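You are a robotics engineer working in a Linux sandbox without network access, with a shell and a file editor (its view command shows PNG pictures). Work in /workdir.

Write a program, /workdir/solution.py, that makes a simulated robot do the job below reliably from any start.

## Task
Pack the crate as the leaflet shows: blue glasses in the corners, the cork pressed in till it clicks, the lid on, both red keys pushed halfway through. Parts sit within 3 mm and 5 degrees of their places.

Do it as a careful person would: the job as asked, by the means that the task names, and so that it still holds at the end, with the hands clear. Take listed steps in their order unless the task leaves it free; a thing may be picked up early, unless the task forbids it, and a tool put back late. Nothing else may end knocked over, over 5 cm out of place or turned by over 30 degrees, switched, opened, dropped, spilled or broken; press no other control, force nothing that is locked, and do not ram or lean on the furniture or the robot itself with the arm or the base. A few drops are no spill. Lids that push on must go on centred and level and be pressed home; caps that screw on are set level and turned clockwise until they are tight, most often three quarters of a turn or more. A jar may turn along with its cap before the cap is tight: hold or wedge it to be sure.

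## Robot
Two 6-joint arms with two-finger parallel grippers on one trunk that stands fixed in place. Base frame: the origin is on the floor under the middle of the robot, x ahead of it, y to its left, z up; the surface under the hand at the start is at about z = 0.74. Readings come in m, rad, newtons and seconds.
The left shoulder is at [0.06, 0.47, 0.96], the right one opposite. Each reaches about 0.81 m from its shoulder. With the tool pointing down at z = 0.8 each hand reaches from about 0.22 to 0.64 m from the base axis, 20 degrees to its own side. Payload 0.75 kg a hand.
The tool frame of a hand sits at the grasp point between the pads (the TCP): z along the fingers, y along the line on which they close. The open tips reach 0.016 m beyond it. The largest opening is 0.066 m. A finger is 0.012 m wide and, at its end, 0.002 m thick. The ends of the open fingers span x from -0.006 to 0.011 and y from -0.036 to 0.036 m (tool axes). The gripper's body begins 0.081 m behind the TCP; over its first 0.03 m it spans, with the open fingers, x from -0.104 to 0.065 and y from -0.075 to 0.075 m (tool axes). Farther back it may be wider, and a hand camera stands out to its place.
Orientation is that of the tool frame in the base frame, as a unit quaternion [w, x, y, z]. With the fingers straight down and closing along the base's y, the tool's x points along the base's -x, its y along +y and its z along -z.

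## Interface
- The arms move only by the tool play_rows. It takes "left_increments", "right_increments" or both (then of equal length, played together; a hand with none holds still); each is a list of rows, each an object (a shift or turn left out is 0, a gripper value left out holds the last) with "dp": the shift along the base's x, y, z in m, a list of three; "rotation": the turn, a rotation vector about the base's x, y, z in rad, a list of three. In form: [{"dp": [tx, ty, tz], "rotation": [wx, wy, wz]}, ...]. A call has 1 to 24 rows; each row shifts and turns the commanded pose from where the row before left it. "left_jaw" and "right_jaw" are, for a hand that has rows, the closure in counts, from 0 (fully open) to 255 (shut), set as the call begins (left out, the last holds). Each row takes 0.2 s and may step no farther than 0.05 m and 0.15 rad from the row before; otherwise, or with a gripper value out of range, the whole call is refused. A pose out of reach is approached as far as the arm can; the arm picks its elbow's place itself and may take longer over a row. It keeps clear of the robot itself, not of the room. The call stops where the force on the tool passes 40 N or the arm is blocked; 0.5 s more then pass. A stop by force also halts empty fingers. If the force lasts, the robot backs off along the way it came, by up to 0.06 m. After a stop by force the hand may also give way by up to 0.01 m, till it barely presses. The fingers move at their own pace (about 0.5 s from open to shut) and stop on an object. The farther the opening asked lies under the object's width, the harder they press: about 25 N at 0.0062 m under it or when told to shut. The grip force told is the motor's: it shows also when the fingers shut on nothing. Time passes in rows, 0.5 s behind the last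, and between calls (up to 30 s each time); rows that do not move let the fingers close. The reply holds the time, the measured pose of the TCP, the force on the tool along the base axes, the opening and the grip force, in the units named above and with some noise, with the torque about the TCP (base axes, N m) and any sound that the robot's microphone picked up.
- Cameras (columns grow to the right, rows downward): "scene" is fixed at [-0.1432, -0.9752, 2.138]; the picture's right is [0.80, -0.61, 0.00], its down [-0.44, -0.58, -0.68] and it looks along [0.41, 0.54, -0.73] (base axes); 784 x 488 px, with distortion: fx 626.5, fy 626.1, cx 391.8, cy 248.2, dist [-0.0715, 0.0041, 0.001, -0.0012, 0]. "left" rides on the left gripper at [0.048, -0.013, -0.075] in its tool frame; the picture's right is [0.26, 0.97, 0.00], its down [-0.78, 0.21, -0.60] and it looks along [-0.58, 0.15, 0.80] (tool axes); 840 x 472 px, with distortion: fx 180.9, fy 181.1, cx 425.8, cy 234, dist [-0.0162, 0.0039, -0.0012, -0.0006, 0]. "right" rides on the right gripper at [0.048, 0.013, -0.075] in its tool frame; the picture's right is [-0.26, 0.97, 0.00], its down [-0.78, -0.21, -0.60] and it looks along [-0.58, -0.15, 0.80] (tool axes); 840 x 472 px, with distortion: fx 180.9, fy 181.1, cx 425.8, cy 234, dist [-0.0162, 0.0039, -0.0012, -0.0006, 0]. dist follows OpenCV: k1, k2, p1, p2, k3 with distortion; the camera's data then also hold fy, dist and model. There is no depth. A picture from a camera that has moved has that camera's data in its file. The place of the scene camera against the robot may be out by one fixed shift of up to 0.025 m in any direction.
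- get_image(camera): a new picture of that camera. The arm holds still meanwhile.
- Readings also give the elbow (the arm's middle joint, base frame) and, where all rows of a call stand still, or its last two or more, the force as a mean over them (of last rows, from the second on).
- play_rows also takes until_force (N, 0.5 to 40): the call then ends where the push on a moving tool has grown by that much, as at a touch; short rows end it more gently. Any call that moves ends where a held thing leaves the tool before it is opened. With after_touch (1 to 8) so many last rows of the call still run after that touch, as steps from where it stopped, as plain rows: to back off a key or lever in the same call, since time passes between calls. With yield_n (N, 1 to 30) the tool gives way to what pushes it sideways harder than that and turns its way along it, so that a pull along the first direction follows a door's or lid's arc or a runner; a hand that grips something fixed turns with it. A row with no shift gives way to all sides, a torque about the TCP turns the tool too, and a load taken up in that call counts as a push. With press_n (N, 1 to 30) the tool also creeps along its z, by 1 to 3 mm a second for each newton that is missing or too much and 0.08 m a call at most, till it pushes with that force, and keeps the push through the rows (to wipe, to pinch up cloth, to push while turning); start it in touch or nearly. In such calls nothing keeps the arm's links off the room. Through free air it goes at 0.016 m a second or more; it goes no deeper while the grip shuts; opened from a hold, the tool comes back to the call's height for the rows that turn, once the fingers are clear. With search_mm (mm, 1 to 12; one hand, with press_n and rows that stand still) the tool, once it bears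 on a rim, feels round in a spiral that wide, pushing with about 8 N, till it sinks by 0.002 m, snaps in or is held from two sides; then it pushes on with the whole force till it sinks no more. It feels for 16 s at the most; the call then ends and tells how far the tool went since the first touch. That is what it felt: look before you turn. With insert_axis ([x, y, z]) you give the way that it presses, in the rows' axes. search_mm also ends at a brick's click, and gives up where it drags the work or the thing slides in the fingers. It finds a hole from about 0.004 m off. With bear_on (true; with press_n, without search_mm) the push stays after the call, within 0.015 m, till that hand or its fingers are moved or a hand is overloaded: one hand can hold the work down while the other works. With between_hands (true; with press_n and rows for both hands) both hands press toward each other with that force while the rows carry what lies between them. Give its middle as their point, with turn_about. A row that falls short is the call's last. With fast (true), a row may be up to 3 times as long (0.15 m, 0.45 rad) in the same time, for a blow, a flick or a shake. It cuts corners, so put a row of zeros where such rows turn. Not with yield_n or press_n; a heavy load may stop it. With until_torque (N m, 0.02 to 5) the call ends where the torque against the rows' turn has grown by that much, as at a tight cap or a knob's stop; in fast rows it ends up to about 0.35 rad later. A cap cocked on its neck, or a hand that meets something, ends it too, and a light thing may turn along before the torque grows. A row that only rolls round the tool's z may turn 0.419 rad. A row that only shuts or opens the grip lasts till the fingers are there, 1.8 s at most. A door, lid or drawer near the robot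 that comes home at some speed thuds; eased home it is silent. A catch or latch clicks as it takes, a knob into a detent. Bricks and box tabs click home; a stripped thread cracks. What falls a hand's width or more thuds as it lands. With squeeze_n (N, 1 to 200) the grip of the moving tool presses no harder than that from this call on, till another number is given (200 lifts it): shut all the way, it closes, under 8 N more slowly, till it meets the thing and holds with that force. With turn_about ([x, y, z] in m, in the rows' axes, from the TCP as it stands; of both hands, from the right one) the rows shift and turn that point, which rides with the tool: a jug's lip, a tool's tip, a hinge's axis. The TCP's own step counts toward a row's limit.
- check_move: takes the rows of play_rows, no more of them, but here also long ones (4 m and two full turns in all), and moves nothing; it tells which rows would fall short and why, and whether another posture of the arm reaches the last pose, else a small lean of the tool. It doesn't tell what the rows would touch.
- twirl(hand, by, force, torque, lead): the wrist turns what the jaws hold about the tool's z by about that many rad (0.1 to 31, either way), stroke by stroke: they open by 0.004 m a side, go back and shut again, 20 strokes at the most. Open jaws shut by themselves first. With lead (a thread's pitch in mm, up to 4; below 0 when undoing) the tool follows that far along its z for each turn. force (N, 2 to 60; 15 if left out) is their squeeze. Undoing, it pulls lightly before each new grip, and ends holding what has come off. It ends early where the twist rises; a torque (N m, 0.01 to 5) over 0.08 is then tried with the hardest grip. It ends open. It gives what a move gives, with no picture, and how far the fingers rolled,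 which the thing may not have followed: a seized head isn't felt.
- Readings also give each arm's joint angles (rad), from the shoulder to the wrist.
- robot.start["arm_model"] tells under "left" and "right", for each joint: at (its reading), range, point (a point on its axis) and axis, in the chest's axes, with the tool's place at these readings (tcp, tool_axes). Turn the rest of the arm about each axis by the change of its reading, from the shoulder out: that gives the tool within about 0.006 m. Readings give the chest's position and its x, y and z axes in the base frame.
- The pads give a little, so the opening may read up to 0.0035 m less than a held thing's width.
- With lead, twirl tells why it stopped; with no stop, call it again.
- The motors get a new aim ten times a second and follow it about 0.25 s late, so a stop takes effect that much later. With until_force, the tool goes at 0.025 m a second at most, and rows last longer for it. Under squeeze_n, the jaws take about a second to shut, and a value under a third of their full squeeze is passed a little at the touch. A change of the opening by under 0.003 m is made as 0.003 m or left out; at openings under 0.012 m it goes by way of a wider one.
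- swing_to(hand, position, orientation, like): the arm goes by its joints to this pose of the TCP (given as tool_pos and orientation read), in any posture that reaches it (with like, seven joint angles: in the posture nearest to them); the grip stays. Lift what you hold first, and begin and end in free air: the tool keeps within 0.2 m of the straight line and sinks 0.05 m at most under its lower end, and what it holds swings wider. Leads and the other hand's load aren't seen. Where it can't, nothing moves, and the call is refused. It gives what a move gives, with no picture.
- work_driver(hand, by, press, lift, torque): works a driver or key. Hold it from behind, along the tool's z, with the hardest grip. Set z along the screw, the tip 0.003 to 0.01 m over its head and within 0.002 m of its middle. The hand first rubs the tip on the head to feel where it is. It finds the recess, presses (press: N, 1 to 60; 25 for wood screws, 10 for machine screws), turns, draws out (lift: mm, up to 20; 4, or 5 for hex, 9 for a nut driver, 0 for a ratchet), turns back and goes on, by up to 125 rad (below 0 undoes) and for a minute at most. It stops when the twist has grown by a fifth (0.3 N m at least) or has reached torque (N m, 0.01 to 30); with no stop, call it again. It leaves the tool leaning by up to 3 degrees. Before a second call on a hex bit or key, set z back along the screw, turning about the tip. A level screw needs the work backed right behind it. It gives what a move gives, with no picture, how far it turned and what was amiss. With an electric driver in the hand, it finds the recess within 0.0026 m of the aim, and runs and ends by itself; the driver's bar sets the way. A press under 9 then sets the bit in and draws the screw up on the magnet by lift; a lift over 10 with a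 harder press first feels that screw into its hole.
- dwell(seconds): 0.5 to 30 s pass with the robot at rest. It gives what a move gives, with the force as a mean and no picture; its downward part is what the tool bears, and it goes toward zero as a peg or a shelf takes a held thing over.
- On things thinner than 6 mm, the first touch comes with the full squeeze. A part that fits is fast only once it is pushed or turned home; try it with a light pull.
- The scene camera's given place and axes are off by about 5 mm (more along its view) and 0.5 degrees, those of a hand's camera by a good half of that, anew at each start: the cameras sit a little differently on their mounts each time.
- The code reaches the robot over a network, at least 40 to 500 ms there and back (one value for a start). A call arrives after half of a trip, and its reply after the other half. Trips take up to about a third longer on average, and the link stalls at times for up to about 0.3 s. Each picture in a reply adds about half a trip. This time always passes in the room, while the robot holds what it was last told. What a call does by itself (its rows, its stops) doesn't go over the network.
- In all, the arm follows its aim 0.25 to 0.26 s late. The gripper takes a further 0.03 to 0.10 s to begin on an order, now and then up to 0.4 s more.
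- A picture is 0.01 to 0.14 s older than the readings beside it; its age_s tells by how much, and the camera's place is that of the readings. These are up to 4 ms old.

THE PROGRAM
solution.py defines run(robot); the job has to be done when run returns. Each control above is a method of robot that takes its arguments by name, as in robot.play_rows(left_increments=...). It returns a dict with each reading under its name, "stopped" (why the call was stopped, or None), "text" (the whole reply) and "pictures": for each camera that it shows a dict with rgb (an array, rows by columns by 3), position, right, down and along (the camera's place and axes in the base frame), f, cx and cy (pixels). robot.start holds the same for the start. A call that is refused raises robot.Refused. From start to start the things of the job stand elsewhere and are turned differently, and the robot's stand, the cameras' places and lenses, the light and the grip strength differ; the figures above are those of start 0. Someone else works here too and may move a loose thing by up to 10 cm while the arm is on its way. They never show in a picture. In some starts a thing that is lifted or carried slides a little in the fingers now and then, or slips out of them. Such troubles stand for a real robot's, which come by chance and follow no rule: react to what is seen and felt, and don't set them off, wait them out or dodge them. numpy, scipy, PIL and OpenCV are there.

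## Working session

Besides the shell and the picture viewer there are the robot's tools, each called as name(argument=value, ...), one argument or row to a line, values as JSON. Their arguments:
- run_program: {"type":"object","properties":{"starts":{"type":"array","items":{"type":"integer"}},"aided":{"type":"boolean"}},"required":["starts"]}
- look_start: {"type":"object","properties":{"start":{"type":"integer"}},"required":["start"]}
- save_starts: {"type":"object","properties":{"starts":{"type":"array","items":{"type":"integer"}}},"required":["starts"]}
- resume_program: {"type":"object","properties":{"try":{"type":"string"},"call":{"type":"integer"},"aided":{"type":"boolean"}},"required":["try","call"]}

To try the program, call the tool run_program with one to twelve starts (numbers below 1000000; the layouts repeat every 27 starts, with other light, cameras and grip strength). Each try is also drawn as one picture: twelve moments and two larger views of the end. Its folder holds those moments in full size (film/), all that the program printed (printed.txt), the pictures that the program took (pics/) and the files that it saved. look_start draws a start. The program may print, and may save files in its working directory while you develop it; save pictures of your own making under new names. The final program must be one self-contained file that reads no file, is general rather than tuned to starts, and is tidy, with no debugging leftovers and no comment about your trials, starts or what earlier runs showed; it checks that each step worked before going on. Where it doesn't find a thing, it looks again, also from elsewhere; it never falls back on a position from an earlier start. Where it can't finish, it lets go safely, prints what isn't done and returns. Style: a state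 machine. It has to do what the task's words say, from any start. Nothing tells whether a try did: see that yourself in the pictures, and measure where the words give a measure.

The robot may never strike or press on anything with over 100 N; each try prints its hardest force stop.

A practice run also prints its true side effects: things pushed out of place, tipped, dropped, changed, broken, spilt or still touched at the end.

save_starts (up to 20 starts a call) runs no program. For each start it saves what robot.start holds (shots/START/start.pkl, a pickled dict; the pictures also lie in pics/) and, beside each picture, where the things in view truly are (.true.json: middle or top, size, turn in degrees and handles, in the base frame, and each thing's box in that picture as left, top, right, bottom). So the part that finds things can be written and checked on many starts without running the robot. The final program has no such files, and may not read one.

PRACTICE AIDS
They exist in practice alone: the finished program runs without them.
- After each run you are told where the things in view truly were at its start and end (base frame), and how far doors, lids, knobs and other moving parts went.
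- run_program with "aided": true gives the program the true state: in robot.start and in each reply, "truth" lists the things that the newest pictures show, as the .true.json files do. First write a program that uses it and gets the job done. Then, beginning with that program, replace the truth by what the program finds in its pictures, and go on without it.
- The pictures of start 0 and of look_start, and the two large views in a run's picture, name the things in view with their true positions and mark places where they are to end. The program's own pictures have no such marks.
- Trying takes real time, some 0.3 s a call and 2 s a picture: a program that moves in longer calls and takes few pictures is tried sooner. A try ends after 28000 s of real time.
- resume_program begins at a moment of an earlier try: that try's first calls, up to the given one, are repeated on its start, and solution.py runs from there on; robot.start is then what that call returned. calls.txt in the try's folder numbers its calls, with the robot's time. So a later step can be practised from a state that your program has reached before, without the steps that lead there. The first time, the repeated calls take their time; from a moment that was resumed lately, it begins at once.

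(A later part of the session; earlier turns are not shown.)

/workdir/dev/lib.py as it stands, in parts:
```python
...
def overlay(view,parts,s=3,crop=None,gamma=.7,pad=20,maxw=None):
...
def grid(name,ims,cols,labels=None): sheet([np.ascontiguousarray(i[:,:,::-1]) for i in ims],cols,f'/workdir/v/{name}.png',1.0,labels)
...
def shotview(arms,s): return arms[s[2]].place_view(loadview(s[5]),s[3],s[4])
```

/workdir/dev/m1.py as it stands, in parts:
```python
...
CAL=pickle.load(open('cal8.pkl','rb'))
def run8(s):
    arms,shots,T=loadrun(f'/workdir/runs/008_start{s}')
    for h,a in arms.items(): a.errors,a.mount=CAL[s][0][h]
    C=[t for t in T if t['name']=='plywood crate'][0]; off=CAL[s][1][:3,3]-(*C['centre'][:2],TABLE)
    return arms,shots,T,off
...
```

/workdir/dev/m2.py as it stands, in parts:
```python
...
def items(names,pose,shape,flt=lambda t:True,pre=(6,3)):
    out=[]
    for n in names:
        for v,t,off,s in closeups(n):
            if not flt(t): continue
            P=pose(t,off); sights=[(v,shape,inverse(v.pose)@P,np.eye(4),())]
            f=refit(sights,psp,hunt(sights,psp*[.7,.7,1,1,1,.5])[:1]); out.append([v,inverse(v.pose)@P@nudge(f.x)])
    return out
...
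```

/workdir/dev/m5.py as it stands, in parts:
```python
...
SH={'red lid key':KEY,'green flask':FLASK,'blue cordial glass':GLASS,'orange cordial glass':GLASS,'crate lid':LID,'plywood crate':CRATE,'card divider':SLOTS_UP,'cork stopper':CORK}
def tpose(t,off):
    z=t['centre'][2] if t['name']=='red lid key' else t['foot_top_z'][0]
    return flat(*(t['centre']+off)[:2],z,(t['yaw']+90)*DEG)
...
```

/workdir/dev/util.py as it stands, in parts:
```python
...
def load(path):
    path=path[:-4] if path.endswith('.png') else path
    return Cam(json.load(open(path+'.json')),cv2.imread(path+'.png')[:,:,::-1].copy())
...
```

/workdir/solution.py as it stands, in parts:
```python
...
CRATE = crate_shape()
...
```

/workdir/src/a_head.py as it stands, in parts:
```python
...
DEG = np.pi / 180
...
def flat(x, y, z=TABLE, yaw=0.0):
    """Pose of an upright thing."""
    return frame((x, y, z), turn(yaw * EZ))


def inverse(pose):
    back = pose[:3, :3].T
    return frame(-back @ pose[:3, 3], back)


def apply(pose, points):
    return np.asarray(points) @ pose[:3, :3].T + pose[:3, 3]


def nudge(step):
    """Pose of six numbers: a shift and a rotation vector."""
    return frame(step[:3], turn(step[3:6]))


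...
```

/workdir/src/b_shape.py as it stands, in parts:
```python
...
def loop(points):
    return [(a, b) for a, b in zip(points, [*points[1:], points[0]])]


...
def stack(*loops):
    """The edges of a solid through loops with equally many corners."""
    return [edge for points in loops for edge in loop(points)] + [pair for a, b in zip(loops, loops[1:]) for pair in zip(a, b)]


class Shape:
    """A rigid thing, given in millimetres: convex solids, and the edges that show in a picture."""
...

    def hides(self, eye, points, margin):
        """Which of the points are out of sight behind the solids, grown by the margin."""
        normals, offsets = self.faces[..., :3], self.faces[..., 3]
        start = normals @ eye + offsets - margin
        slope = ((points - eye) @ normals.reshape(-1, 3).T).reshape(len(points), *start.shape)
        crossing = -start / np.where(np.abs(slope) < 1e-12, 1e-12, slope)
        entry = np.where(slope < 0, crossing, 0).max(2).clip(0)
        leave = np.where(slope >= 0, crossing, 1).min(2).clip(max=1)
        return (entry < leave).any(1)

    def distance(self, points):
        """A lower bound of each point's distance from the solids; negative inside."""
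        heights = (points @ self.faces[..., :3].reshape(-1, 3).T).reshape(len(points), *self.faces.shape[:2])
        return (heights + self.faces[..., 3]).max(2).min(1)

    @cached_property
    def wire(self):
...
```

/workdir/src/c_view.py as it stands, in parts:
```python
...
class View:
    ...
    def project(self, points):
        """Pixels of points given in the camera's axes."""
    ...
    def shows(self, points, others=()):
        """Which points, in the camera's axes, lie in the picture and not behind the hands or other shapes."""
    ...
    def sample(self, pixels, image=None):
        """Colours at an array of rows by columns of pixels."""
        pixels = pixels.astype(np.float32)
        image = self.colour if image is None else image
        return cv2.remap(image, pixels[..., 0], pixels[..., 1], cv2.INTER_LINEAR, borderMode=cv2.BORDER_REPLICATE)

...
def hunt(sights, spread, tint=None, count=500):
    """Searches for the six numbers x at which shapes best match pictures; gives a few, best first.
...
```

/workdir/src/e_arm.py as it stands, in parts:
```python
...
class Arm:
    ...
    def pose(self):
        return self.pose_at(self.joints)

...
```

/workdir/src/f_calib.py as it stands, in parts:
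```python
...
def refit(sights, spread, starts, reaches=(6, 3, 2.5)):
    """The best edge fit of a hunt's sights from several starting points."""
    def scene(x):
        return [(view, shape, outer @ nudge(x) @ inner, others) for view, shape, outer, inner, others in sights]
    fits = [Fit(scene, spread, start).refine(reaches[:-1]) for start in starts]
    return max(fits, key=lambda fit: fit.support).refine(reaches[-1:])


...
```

```bash
cd /workdir && cat build.py dev/lib.py dev/spy.py dev/x1.py dev/m1.py dev/m5.py
```

```text
"""python build.py [dev tail ...]: concatenates src/*.py (+ dev tails) into solution.py"""
import glob,sys
parts=[open(f).read().strip('\n') for f in sorted(glob.glob('/workdir/src/*.py'))+sys.argv[1:]]
open('/workdir/solution.py','w').write('\n\n\n'.join(parts)+'\n')
compile(open('/workdir/solution.py').read(),'solution.py','exec')
import glob
for _f in sorted(glob.glob('/workdir/src/*.py')): exec(compile(open(_f).read(),_f,'exec'),globals())
import pickle,json,os,time
from util import zoom,save,lastrun
from sheet import sheet
def loadview(path):
    path=path[:-4] if path.endswith('.png') else path
    d=json.load(open(path+'.json')); d['rgb']=cv2.imread(path+'.png')[:,:,::-1].copy(); return View(d)
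def overlay(view,parts,s=3,crop=None,gamma=.7,pad=20,maxw=None):
    pts=[]
    for shape,seen,*o in parts:
        t=Trace(view,shape,seen,o[0] if o else (),spacing=3)
        if t.count: pts.append(view.project(apply(seen,t.points)))
    P=np.concatenate(pts) if pts else np.array([[420.,230]])
    if crop is None:
        a=np.maximum(P.min(0)-pad,0).astype(int); b=np.minimum(P.max(0)+pad,view.limits+1).astype(int); crop=(*a,*b)
    if maxw: s=min(maxw/(crop[2]-crop[0]),maxw*.75/(crop[3]-crop[1]))
    im=zoom((view.colour.clip(0,1)*255),*crop,s,gamma,0)
    for k,p in enumerate(pts):
        for q in p: cv2.circle(im,tuple(np.round(((q-crop[:2]+.5)*s-.5)*16).astype(int)),14,[(255,0,255),(0,255,255),(0,255,0),(255,255,0),(255,255,255)][k%5],-1,cv2.LINE_AA,4)
    return im
def grid(name,ims,cols,labels=None): sheet([np.ascontiguousarray(i[:,:,::-1]) for i in ims],cols,f'/workdir/v/{name}.png',1.0,labels)
def fitdims(build,D,items,free=None,reaches=(4,3,2,2),mk=lambda a:Shape(*a),psp=None):
    """items: list of [view,seen]; refines seen and dims jointly"""
    D=dict(D); free=free or list(D); psp=np.r_[[.005]*3,[3*DEG]*3] if psp is None else psp
    for reach in reaches:
        S=mk(build(**D)); Sd=[mk(build(**{**D,k:D[k]+.05})) for k in free]
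        H=np.eye(len(free))/3.**2; g=np.zeros(len(free)); sup=[]
        for it in items:
            v,seen=it[:2]; oth=it[2] if len(it)>2 else ()
            f=Fit(lambda x:[(v,S,seen@nudge(x),oth)],psp).refine((reach,)); seen=it[1]=seen@nudge(f.x); sup.append(f.support)
            t=Trace(v,S,seen,oth,spacing=3)
            if t.count<5: continue
            t.search(seen,reach); gap,w=t.pull(np.zeros(t.count),max(.7,reach/2.5)); eye=inverse(seen)[:3,3]
            Jp=np.array([t.offsets(seen@nudge(e*1e-5))/1e-5 for e in np.eye(6)]).T
            Jd=[]
            for s in Sd:
                E=s.outline(eye); P=E[t.index,0]+t.share[:,None]*(E[t.index,1]-E[t.index,0])
                Jd.append(((v.project(apply(seen,P))-t.origin)*t.normal).sum(1)/.05)
            J=np.c_[Jp,np.array(Jd).T]; A=J.T@(J*w[:,None]); b=J.T@(w*gap); A[:6,:6]+=np.diag(1/psp**2)
            K=A[6:,:6]@np.linalg.inv(A[:6,:6]); H+=A[6:,6:]-K@A[:6,6:]; g+=b[6:]-K@b[:6]
        d=np.linalg.solve(H,g)
        for k,e in zip(free,d): D[k]=round(float(D[k]+e),2)
        print(reach,round(np.mean(sup),3),{k:D[k] for k in free})
    print('sd',dict(zip(free,np.sqrt(np.diag(np.linalg.inv(H))).round(2).tolist())))
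    return D
from spy import readspy
np.set_printoptions(precision=2,suppress=True,linewidth=170)
class FakeRobot:
    def __init__(s,start): s.start=start
def loadrun(d):
    """-> arms, shots [(tag,note,hand,joints,opening,png)], truth"""
    L=readspy(d); arms={h:Arm(FakeRobot(L[0][2]),h) for h in HANDS}; shots=[]; tag=None; note={}; n=0; truth={}
    pics=[p for p in sorted(glob.glob(d+'/pics/*.png'),key=lambda p:int(os.path.basename(p).split('_')[0])) if not os.path.basename(p).startswith('000')]
    for name,k,r in L:
        for t in r.get('truth',[]): truth.setdefault((t['name'],tuple(t['centre'])),t)
        if name=='note':
            if k['tag']!='acc': tag,note=k['tag'],r
        elif name=='get_image':
            a=arms[k['camera']]; shots.append((tag,note,a.hand,a.joints,a.opening,pics[n])); n+=1
        elif name!='start':
            for a in arms.values():
                if a.hand+'_tool_pos' in r: a._read(r)
    return arms,shots,list(truth.values())
def shotview(arms,s): return arms[s[2]].place_view(loadview(s[5]),s[3],s[4])
import pickle,numpy as np
class Spy:
    """wraps robot, logs every call to spy.pkl (without pictures)"""
    def __init__(s,robot):
        s.r=robot; s.start=robot.start; s.Refused=robot.Refused; s.f=open('spy.pkl','wb'); s.last=robot.start; s.n=0
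        s.put('start',{},robot.start)
    def put(s,name,k,r):
        pickle.dump((name,k,{a:b for a,b in r.items() if a!='pictures'}),s.f); s.f.flush()
    def note(s,tag,**k): s.put('note',{'tag':tag},k)
    def __getattr__(s,name):
        f=getattr(s.r,name)
        def call(**k):
            r=f(**k); s.n+=1; s.put(name,k,r)
            if name!='get_image': s.last=r
            return r
        return call
def readspy(d):
    out=[]
    with open(d+'/spy.pkl','rb') as f:
        while True:
            try: out.append(pickle.load(f))
            except Exception: return out
import sys; sys.path.insert(0,'/workdir/dev')
from spy import Spy
np.set_printoptions(precision=2,suppress=True,linewidth=160)
BOX=np.array([[0,.036,.016],[0,-.036,.016],[.07,.075,-.081],[.07,-.075,-.081],[-.104,.075,-.081],[-.104,-.075,-.081],[.06,0,-.06]])
def gaze(arm,target,distance,axes,aside=0,ahead=.1):
    return frame(target-axes@(arm.mount[:3,3]+distance*unit(np.array([-ahead,np.tan(aside),1]))),axes)
def fly(arm,pose): arm.follow(arm.sweep(arm.joints,arm.solve(pose)))
def run(robot):
    robot=Spy(robot); T={}
    for t in robot.start['truth']: T.setdefault(t['name'],[]).append(t)
    arms=[Arm(robot,h) for h in HANDS]; cal=Calibration(arms); rng=np.random.default_rng(1)
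    home=lambda a:frame((.33,.36*a.side,1.0),pointing(-.4*a.side,10*DEG))
    for a in arms: a.swing(home(a))
    C=T['plywood crate'][0]; C=flat(*C['centre'][:2],yaw=(C['yaw']+90)*DEG); lm=cal.landmark(C); c=C[:3,3]+.04*EZ
    for a in arms:
        robot.note('survey'); vs=[]
        for p,hd,ln in (((.27,.33,1.02),0,0),((.42,.33,1.02),0,22),((.34,.10,1.02),-25,15)):
            fly(a,frame(np.array(p)*(1,a.side,1),pointing(hd*DEG*a.side,ln*DEG))); vs.append(a.look())
        f=measure_mount(a,vs); print('mount',f.support.round(2),f.x[:3]/MM)
        robot.note('calib')
        for k,(dh,roll,aside) in enumerate(((0,0,0),(35,-30,0),(35,60,20),(-35,30,0),(-35,-70,-20))):
            for ln,d in sorted(product(range(10,55,5),(.22,.25,.28,.31,.35)),key=lambda x:x[0]/200+x[1]):
                P=gaze(a,c,d,pointing(a.heading(c)+dh*DEG,ln*DEG,roll*DEG),aside*DEG)
                if a.solve(P,.59) is not None and apply(P,BOX)[:,2].min()>.89: break
            fly(a,P); v=a.look()
            seen,root,f=cal.locate(v,CRATE,cal.landmarks[lm],np.r_[[.008]*3,[3*DEG]*3] if k==0 else np.r_[[.005]*3,[1.5*DEG]*3])
            if f.support>.55: cal.add(v,lm,seen,root); r=cal.solve()
            print(a.hand,ln,d,f.support.round(2),f.x[:3]/MM,f.x[3:]/DEG,r[-1].round(1))
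        print(r,a.errors[:6]/DEG,a.errors[6:]/MM)
        fly(a,home(a))
    print('crate',(cal.landmarks[0]-C)[:3,3]/MM)
    for a in arms:
        names=('green flask','red lid key','card divider') if a.side>0 else ('orange cordial glass','blue cordial glass','crate lid')
        for name in names:
            for t in T[name][:2]:
                c=np.array(t['centre']); robot.note('close',name=name,thing=t); n=0
                for _ in range(2000):
                    P=gaze(a,c,rng.uniform(.11,.17)+.06*(name=='crate lid'),pointing(a.heading(c)+rng.uniform(-.7,.7),rng.uniform(0,.9),rng.uniform(-1.3,1.3)),rng.uniform(-.4,.4)*(name!='red lid key'),rng.uniform(0,.4))
                    B=apply(P,BOX)
                    if a.solve(P,.59) is None or a.solve(shifted(P,.07*EZ),.6) is None or B[:,2].min()<(.80 if a.side>0 else .83) or B[:,0].max()>.72+.2*(a.side<0): continue
                    if np.abs(P[:2,3]-C[:2,3]).max()<.22 and B[:,2].min()<.875: continue
                    fly(a,shifted(P,.07*EZ)); a.line(P); e0=difference(P,a.pose); n0=robot.n; a.settle(P); e1=difference(P,a.pose)
                    robot.note('acc',e0=e0,e1=e1,n=robot.n-n0); a.look(); a.line(shifted(P,.07*EZ)); n+=1
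                    if n==2: break
            fly(a,home(a))
    if T['plywood crate'][0]['centre'][0]>.53:
        L,R=arms; robot.note('side')
        G=frame((.33,.0,1.0),pointing(-60*DEG,0)); G=frame((.27,.08,.98),pointing(0,0))
        c=np.array([.27,.08,1.07])
        for roll in (0,45,90,-45,-90,-130):
            fly(L,G@frame(rotation=about_z(roll*DEG)))
            for hd,ln,rl,asd in ((85,50,-90,-40),(85,60,-90,-48)):
                P=gaze(R,c,.26,pointing(hd*DEG,ln*DEG,rl*DEG),asd*DEG,0.05); fly(R,P); R.look()
        fly(R,home(R)); fly(L,home(L))
        robot.note('press'); P=frame((.24,.0,.80),pointing(-60*DEG,0)); fly(L,shifted(P,.1*EZ)); L.jaws(0); L.line(P); L.line(shifted(P,-.04*EZ),.005)
        for k in range(10):
            goal=L.solve(shifted(P,-(.044+.006*k)*EZ)); L._send([goal+L._lag(goal,L.slack)]*3)
            print('press',6*k,(L.pose-P)[:3,3]/MM,L.force,(L.aim-L.joints)/MM)
        L.line(shifted(P,.1*EZ)); fly(L,home(L))
from lib import *
CAL=pickle.load(open('cal8.pkl','rb'))
def run8(s):
    arms,shots,T=loadrun(f'/workdir/runs/008_start{s}')
    for h,a in arms.items(): a.errors,a.mount=CAL[s][0][h]
    C=[t for t in T if t['name']=='plywood crate'][0]; off=CAL[s][1][:3,3]-(*C['centre'][:2],TABLE)
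    return arms,shots,T,off
def closeups(name,starts=(6,16,10,3,7,17)):
    for s in starts:
        arms,shots,T,off=run8(s)
        for x in shots:
            if x[0]=='close' and x[1]['name']==name: yield shotview(arms,x),x[1]['thing'],off,s
def crop(v,c,r,size_=310,gamma=.7):
    p=v.pixels(np.array([c]))[0]; R=int(r/size(c-v.pose[:3,3])*181*1.15)+4
    x0,y0=max(int(p[0]-R),0),max(int(p[1]-R),0); return zoom(v.colour.clip(0,1)*255,x0,y0,x0+2*R,y0+2*R,size_/2/R,gamma,0)
if __name__=='__main__':
    ims=[]
    for name,r,n in (('red lid key',.032,6),('green flask',.04,6),('blue cordial glass',.045,3),('orange cordial glass',.045,3)):
        L=list(closeups(name,(6,16,10,3))); ims+=[crop(v,np.array(t['centre'])+off,r) for v,t,off,s in L[::max(1,len(L)//n)][:n]]
    c=np.array([.473,.374,.758]); arms,shots,T,off=run8(16); V=[shotview(arms,x) for x in shots if x[2]=='left']
    V=sorted([v for v in V if v.shows(apply(inverse(v.pose),[c+off]))[0]],key=lambda v:size(v.pose[:3,3]-c))
    ims+=[crop(v,c+off,.022) for v in V[:6]]; print([t for t in T if 'cork' in t['name']])
    grid('a',ims,6)
from m1 import *
SH={'red lid key':KEY,'green flask':FLASK,'blue cordial glass':GLASS,'orange cordial glass':GLASS,'crate lid':LID,'plywood crate':CRATE,'card divider':SLOTS_UP,'cork stopper':CORK}
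def tpose(t,off):
    z=t['centre'][2] if t['name']=='red lid key' else t['foot_top_z'][0]
    return flat(*(t['centre']+off)[:2],z,(t['yaw']+90)*DEG)
def rackpose(T,off):
    t=min([t for t in T if t['name']=='card divider'],key=lambda t:t['centre'][0])
    return flat(*(t['centre']+off)[:2],TABLE,(t['yaw']+90)*DEG)@frame((-RACK_SLOTS[0]*MM,0,0))
if __name__=='__main__':
    st={}; ims=[]
    for s in (6,16,10,3,7,17):
        arms,shots,T,off=run8(s); things=[(t['name'],SH[t['name']],tpose(t,off)) for t in T]+[('rack',RACK,rackpose(T,off))]
        if s==16: things.append(('cork',CORK,frame(np.array([.473,.374,.748])+off)))
        for k,x in enumerate(shots[:16]):
            v=shotview(arms,x); hsv=cv2.cvtColor(v.colour,cv2.COLOR_RGB2HSV); B=inverse(v.pose)
            if s in (16,3) and x[0]=='survey': ims.append((v.colour.clip(0,1)**.8*255).astype(np.uint8)[:300,100:740])
            for n,S,P in things:
                pts=apply(B@P,S.cloud[0]*.8+S.middle*.2); pts=pts[v.shows(pts,[(S2,B@P2) for n2,S2,P2 in things if P2 is not P and n2!='rack'])]
                if len(pts): st.setdefault(n,[]).append(v.sample(v.project(pts)[None],hsv)[0])
    for n,L in st.items():
        A=np.concatenate(L); A[:,0]=wrap(A[:,0]-60,360)+60 if 'blue' not in n else A[:,0]; print(n,len(A),*[np.percentile(A[:,k],[3,15,50,85,97]) for k in range(3)])
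    grid('a',ims,3)
```

View /workdir/start0/pics/000_scene.png

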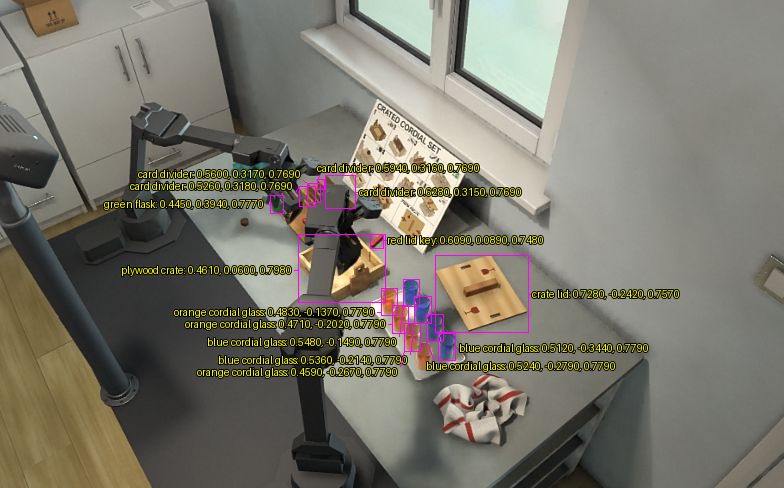

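```bash
cd /workdir/dev && python t7.py | cut -c1-260; cat t7.py; python - <<'E'
import json
print(json.load(open('/workdir/shots/10/pics/000_scene.true.json')))
E
```

```text
0 C (0.46  0.06  -91) K (0.48  0.27  -78) (0.61  0.09   15) F (0.45  0.39  161) D4 (0.63  0.32  -92) L (0.73 -0.24 -106)
1 C (0.47  0.06  -79) K (0.30  0.26  118) (0.38  0.21  166) F (0.42  0.41   63 t19) D4 (0.63  0.31  -90) L (0.71 -0.22  -80)
2 C (0.48  0.03  -95) K (0.29  0.20  -38) (0.48  0.24  -97) F (0.46  0.41  101) D4 (0.63  0.29  -97) L (0.70 -0.23  -95)
3 C (0.49  0.03  -89) K (0.49  0.28 -113) (0.64  0.11  107) F (0.45  0.42 -147 t21) D4 (0.62  0.29  -91) L (0.73 -0.20 -111)
4 C (0.46  0.04  -87) K (0.43  0.21   83) (0.30  0.22  145) F (0.38  0.33  -84) D4 (0.63  0.28  -98) L (0.72 -0.21  -96)
5 C (0.49  0.02  -87) K (0.37  0.19  104) (0.63  0.14   77) F (0.45  0.36   20) D4 (0.63  0.31  -90) L (0.70 -0.26  -89)
6 C (0.56  0.02  -89) K (0.39  0.13   34) (0.37  0.23  152) F (0.39  0.30   68) D4 (0.68  0.26  -90) L (0.76 -0.27  -90)
7 C (0.51 -0.03  -95) K (0.33  0.08  123) (0.69  0.35   -1) F (0.52  0.34  -83 t15) D4 (0.63  0.21  -90) L (0.70 -0.34  -86)
8 C (0.46  0.07  -92) K (0.36  0.30  149) (0.39  0.21  141) F (0.42  0.39  162 t15) D4 (0.63  0.29  -92) L (0.71 -0.23  -79)
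9 C (0.49  0.05  -91) K (0.51  0.19  -44 t16) (0.35  0.19   57) F (0.29  0.34 -144) D4 (0.63  0.31  -90) L (0.72 -0.24  -81)
10 C (0.52 -0.06  -87) K (0.59  0.07  151 t90) (0.65  0.36   12) F (0.47  0.29 -169) D4 (0.66  0.20  -89) L (0.76 -0.31  -93)
11 C (0.50  0.04  -90) K (0.31  0.20 -144) (0.38  0.09  -96) F (0.36  0.33  123) D4 (0.64  0.31  -90) L (0.71 -0.22  -82)
12 C (0.46  0.07  -89) K (0.61  0.09  -53) (0.43  0.32 -150 t17) F (0.43  0.48   68 t16) D4 (0.63  0.36  -95) L (0.73 -0.17 -112)
13 C (0.54  0.00  -90) K (0.66  0.08   72) (0.38  0.12  110) F (0.49  0.39  133 t14) D4 (0.67  0.26  -91) L (0.75 -0.29  -91)
14 C (0.48  0.07  -90) K (0.66  0.06  -90) (0.44  0.24 -132) F (0.42  0.47  172) D4 (0.63  0.30  -90) L (0.71 -0.23  -95)
15 C (0.47  0.06  -84) K (0.32  0.28   20) (0.63  0.12   32) F (0.33  0.38  167) D4 (0.63  0.31  -90) L (0.71 -0.26  -82)
16 C (0.49  0.12  -90) K (0.33  0.25  -68) (0.64  0.08 -125) F (0.42  0.47  -51 t16) D4 (0.64  0.37  -84) L (0.72 -0.18  -92)
17 C (0.46  0.06 -100) K (0.39  0.26 -172) (0.61  0.17  151 t90) F (0.27  0.32  144) D4 (0.63  0.31  -90) L (0.73 -0.25 -105)
18 C (0.51  0.06  -81) K (0.38  0.13   96) (0.41  0.22   23 t10) F (0.30  0.41  -87) D4 (0.63  0.31  -90) L (0.73 -0.26  -89)
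19 C (0.50  0.07  -86) K (0.39  0.23 -103) (0.36 -0.07  115) F (0.47  0.33  121) D4 (0.63  0.31  -88) L (0.71 -0.22  -92)
20 C (0.46 -0.01  -89) K (0.45  0.14 -145 t17) (0.62 -0.09 -118) F (0.49  0.36   79) D4 (0.63  0.26  -90) L (0.72 -0.29  -96)
21 C (0.49  0.06  -94) K (0.35  0.18   68) (0.40  0.23 -112) F (0.37  0.43 -110) D4 (0.63  0.31  -90) L (0.73 -0.23  -98)
22 C (0.46  0.04  -88) K (0.64  0.09  104) (0.39  0.23   14 t11) F (0.43  0.41  107) D4 (0.61  0.31  -93) L (0.72 -0.23 -102)
23 C (0.50  0.10  -91) K (0.57  0.23   -3) (0.38  0.31 -133) F (0.30  0.38 -128) D4 (0.63  0.36  -90) L (0.71 -0.15  -81)
24 C (0.55  0.01  -86) K (0.43 -0.01  -98) (0.32  0.12 -149) F (0.51  0.39 -167 t18) D4 (0.68  0.26  -90) L (0.76 -0.29  -90)
25 C (0.51  0.09  -98) K (0.39  0.27   58) (0.46  0.30  149) F (0.31  0.43  -29) D4 (0.63  0.36  -90) L (0.70 -0.20  -88)
26 C (0.48  0.11  -78) K (0.39  0.28  -53) (0.34  0.35  -40) F (0.42  0.47   90 t14) D4 (0.63  0.36  -90) L (0.70 -0.20  -99)
from lib import *
for s in range(27):
    T={}
    for f in glob.glob(f'/workdir/shots/{s}/**/*.true.json',recursive=True):
        d=json.load(open(f)); d=d['things'] if isinstance(d,dict) else d
        for t in d: T[(t['name'],tuple(t['centre']))]=t
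    g=lambda n:[t for t in T.values() if t['name']==n]
    f=lambda t:'(%.2f %5.2f %4d%s)'%(t['centre'][0],t['centre'][1],t['yaw'],' t%d'%t['tilt'] if t.get('tilt',0) not in (0,180) else '')
    d=sorted(g('card divider'),key=lambda t:t['centre'][0])
    print(s,'C',f(g('plywood crate')[0]),'K',*[f(t) for t in g('red lid key')],'F',*[f(t) for t in g('green flask')],'D4',f(d[-1]),'L',f(g('crate lid')[0]))
{'time_s': 0.0, 'things': [{'name': 'plywood crate', 'centre': [0.516, -0.056, 0.798], 'size': [0.198, 0.18, 0.116], 'yaw': -87.0, 'tilt': 0, 'foot_top_z': [0.74, 0.856], 'box': [299, 250, 401, 350]}, {'name': 'crate lid', 'centre': [0.762, -0.308, 0.757], 'size': [0.224, 0.18, 0.034], 'yaw': -93.0, 'tilt': 0, 'foot_top_z': [0.74, 0.774], 'box': [443, 241, 591, 366]}, {'name': 'card divider', 'centre': [0.561, 0.202, 0.769], 'size': [0.168, 0.003, 0.042], 'yaw': -89.0, 'tilt': 0, 'foot_top_z': [0.748, 0.79], 'box': [251, 178, 273, 196]}, {'name': 'card divider', 'centre': [0.595, 0.203, 0.769], 'size': [0.168, 0.003, 0.042], 'yaw': -89.0, 'tilt': 0, 'foot_top_z': [0.748, 0.79], 'box': [263, 171, 313, 222]}, {'name': 'card divider', 'centre': [0.629, 0.204, 0.769], 'size': [0.168, 0.003, 0.042], 'yaw': -89.0, 'tilt': 180, 'foot_top_z': [0.748, 0.79], 'box': [275, 164, 324, 213]}, {'name': 'card divider', 'centre': [0.663, 0.205, 0.769], 'size': [0.168, 0.003, 0.042], 'yaw': -89.0, 'tilt': 180, 'foot_top_z': [0.748, 0.79], 'box': [287, 157, 337, 206]}, {'name': 'green flask', 'centre': [0.468, 0.29, 0.777], 'size': [0.046, 0.046, 0.058], 'yaw': -169.0, 'tilt': 0, 'foot_top_z': [0.748, 0.806], 'box': [205, 187, 229, 217]}, {'name': 'red lid key', 'centre': [0.591, 0.073, 0.746], 'size': [0.054, 0.012, 0.016], 'yaw': 151.0, 'tilt': 90, 'foot_top_z': [0.74, 0.752], 'box': [317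, 230, 326, 239]}, {'name': 'red lid key', 'centre': [0.649, 0.361, 0.748], 'size': [0.054, 0.012, 0.016], 'yaw': 12.0, 'tilt': 0, 'foot_top_z': [0.74, 0.756], 'box': [259, 150, 278, 167]}, {'name': 'blue cordial glass', 'centre': [0.588, -0.231, 0.779], 'size': [0.042, 0.04, 0.07], 'yaw': 90.0, 'tilt': 0, 'foot_top_z': [0.744, 0.814], 'box': [415, 294, 439, 333]}, {'name': 'blue cordial glass', 'centre': [0.588, -0.297, 0.779], 'size': [0.042, 0.04, 0.07], 'yaw': 90.0, 'tilt': 0, 'foot_top_z': [0.744, 0.814], 'box': [441, 317, 467, 357]}, {'name': 'blue cordial glass', 'centre': [0.588, -0.363, 0.779], 'size': [0.042, 0.04, 0.07], 'yaw': 90.0, 'tilt': 0, 'foot_top_z': [0.744, 0.814], 'box': [469, 341, 498, 381]}, {'name': 'blue cordial glass', 'centre': [0.588, -0.429, 0.779], 'size': [0.042, 0.04, 0.07], 'yaw': 90.0, 'tilt': 0, 'foot_top_z': [0.744, 0.814], 'box': [497, 367, 530, 408]}, {'name': 'orange cordial glass', 'centre': [0.522, -0.231, 0.779], 'size': [0.042, 0.04, 0.07], 'yaw': 90.0, 'tilt': 0, 'foot_top_z': [0.744, 0.814], 'box': [387, 316, 412, 355]}, {'name': 'orange cordial glass', 'centre': [0.522, -0.297, 0.779], 'size': [0.042, 0.04, 0.07], 'yaw': 90.0, 'tilt': 0, 'foot_top_z': [0.744, 0.814], 'box': [415, 339, 441, 380]}, {'name': 'orange cordial glass', 'centre': [0.522, -0.363, 0.779], 'size': [0.042, 0.04, 0.07], 'yaw': 90.0, 'tilt': 0, 'foot_top_z': [0.744, 0.814], 'box': [442, 365, 471, 406]}]}
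```

```bash
cd /workdir/dev && python - <<'E'
from m5 import *
ims=[]
for s in (10,):
    arms,shots,T,off=run8(s)
    for k in (1,2,3,9,10,11):
        v=shotview(arms,shots[k]); ims.append((v.colour.clip(0,1)**.8*255).astype(np.uint8))
grid('a',ims,2)
E
```

```text
(no output)
```

View /workdir/v/a.png

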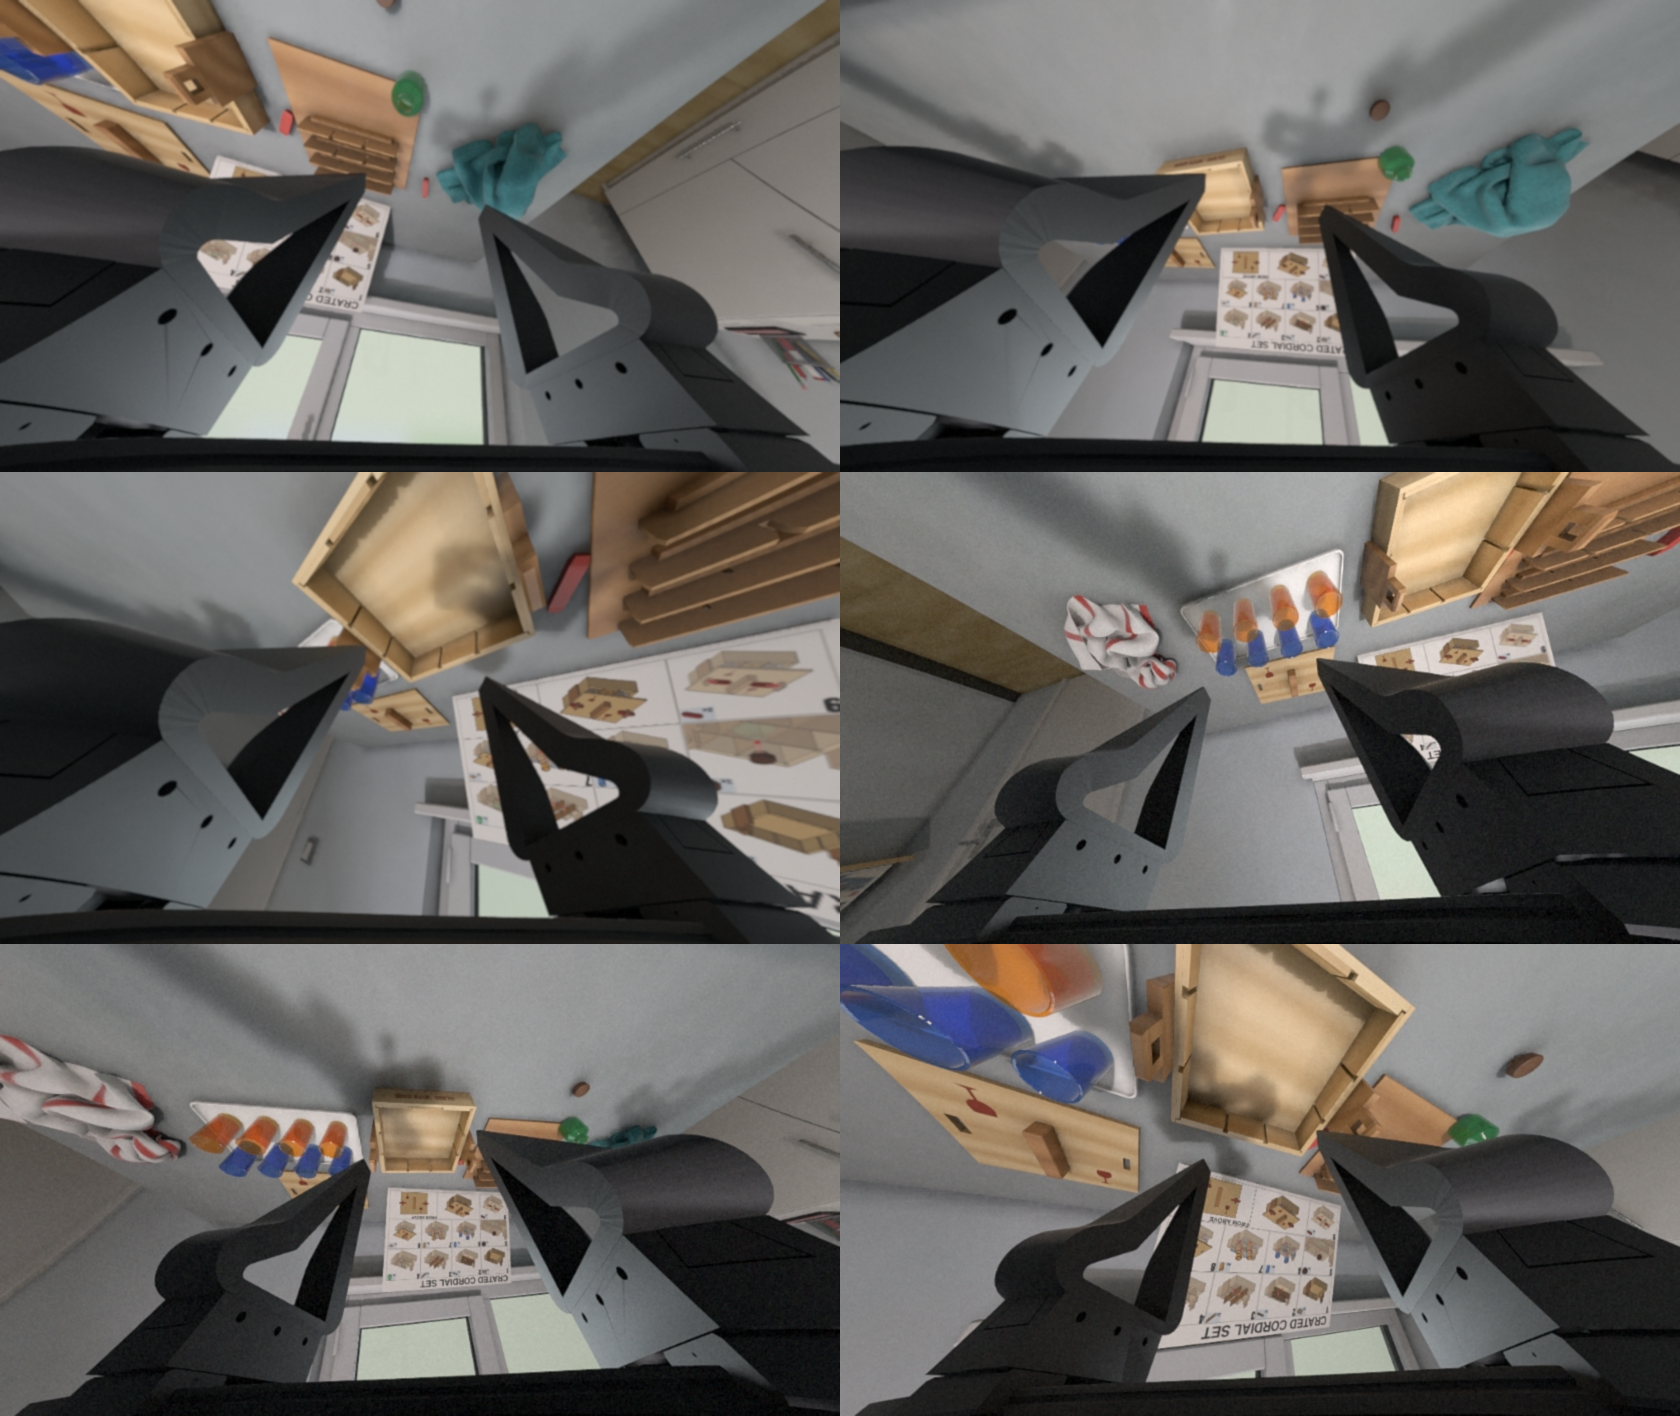

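```bash
cd /workdir && python - <<'E'
import re
s=open('src/b_shape.py').read()
old=s[s.index('    def hides(self'):s.index('    def distance(self')]
new='''    def hides(self, eye, points, margin):
        """Which of the points are out of sight behind the solids, grown by the margin."""
        rays, middle = points - eye, self.middle - eye
        nearest = (rays @ middle / (rays * rays).sum(1)).clip(0, 1)
        close = np.linalg.norm(nearest[:, None] * rays - middle, axis=1) < self.radius + abs(margin)
        if close.any():
            normals, offsets = self.faces[..., :3], self.faces[..., 3]
            start = normals @ eye + offsets - margin
            slope = (rays[close] @ normals.reshape(-1, 3).T).reshape(-1, *start.shape)
            crossing = -start / np.where(np.abs(slope) < 1e-12, 1e-12, slope)
            entry = np.where(slope < 0, crossing, 0).max(2).clip(0)
            leave = np.where(slope >= 0, crossing, 1).min(2).clip(max=1)
            close[close] = (entry < leave).any(1)
        return close

'''
open('src/b_shape.py','w').write(s.replace(old,new))
E
cd dev && cat > d1.py <<'E'
from m5 import *
G=np.stack(np.meshgrid(np.arange(.15,.9,.0025),np.arange(-.55,.6,.0025),indexing='ij'),-1)
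ims=[]
for s in (6,16,10,3,7,17):
    arms,shots,T,off=run8(s); V=[shotview(arms,x) for x in shots[:16]]; C=CAL[s][1]
    P=np.dstack([G,np.full(G.shape[:2],.758)]); acc=0; W=1e-6; t0=time.time()
    for v in V:
        B=inverse(v.pose); Q=apply(B,P.reshape(-1,3)); ok=v.shows(Q,[(CRATE,B@C)]); d=np.linalg.norm(Q,axis=1); w=(ok*((v.pose[2,3]-.758)/d**2)**4).reshape(G.shape[:2])[...,None]
        acc=acc+w*v.sample(v.project(Q).reshape(*G.shape)); W=W+w
    ims.append(((acc/W).clip(0,1)**.8*255).astype(np.uint8)[::-1,::-1]); print(time.time()-t0)
grid('a',ims,3)
E
python d1.py
```

```text
2.696491241455078
2.70737624168396
2.3608312606811523
2.472869873046875
2.545565366744995
2.5599985122680664
```

View /workdir/v/a.png

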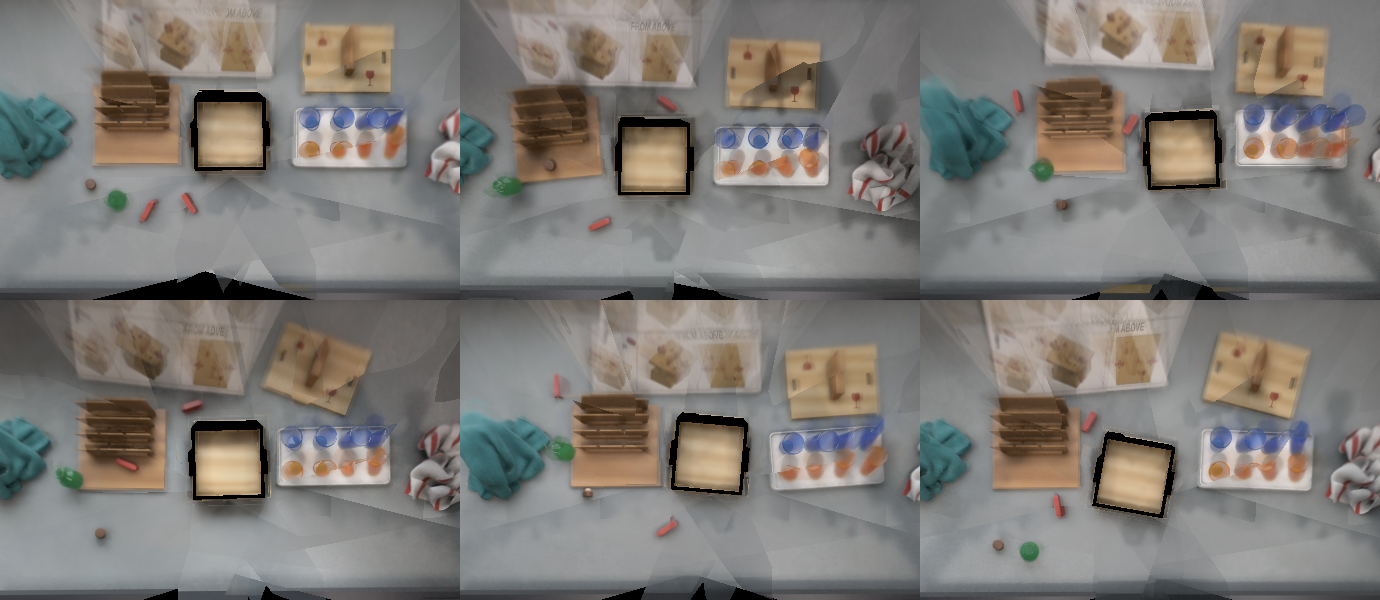

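```bash
cd /workdir/dev && cat > d2.py <<'E'
from m5 import *
def leaf(W,H,L):
    u=np.array([np.sin(L*DEG),0,np.cos(L*DEG)]); P=[np.array([0,a*W/2,1.])+u*h for a,h in ((-1,0),(1,0),(1,H),(-1,H))]
    return [[*P,*[p+(3,0,0) for p in P]]],loop(P)
ims=[]; items=[]
for s,(x,y,yaw) in {16:(.70,.23,-2),7:(.68,.06,0),10:(.745,.05,-4),17:(.69,.14,3)}.items():
    arms,shots,T,off=run8(s); V=[shotview(arms,x_) for x_ in shots[:16]]; S=Shape(*leaf(420,297,18)); P=flat(x,y,yaw=yaw*DEG)
    things=[(SH[t['name']],tpose(t,off)) for t in T]
    si=[(v,S,inverse(v.pose)@P,np.eye(4),[(a,inverse(v.pose)@b) for a,b in things]) for v in V]; sp=np.array([.015,.02,.001,.002,.06,.04])
    f=refit(si,sp,hunt(si,sp)[[0,8]]); P=P@nudge(f.x); print(s,f.support,P[:3,3],f.x[3:]/DEG)
    for k in (1,2,10): ims.append(overlay(V[k],[(S,inverse(V[k].pose)@P,si[k][4])],1,(170,60,670,420)))
grid('a',ims,3)
E
python d2.py
```

```text
16 0.7198291419200551 [0.7  0.23 0.74] [ 0.13 10.77  0.83]
7 0.7612434933988081 [0.68 0.06 0.74] [-0.04 10.57  0.71]
10 0.7864267978775649 [0.75 0.08 0.74] [-0.   10.57  0.77]
17 0.7617433771272066 [0.68 0.19 0.74] [-0.04 10.41  1.88]
```

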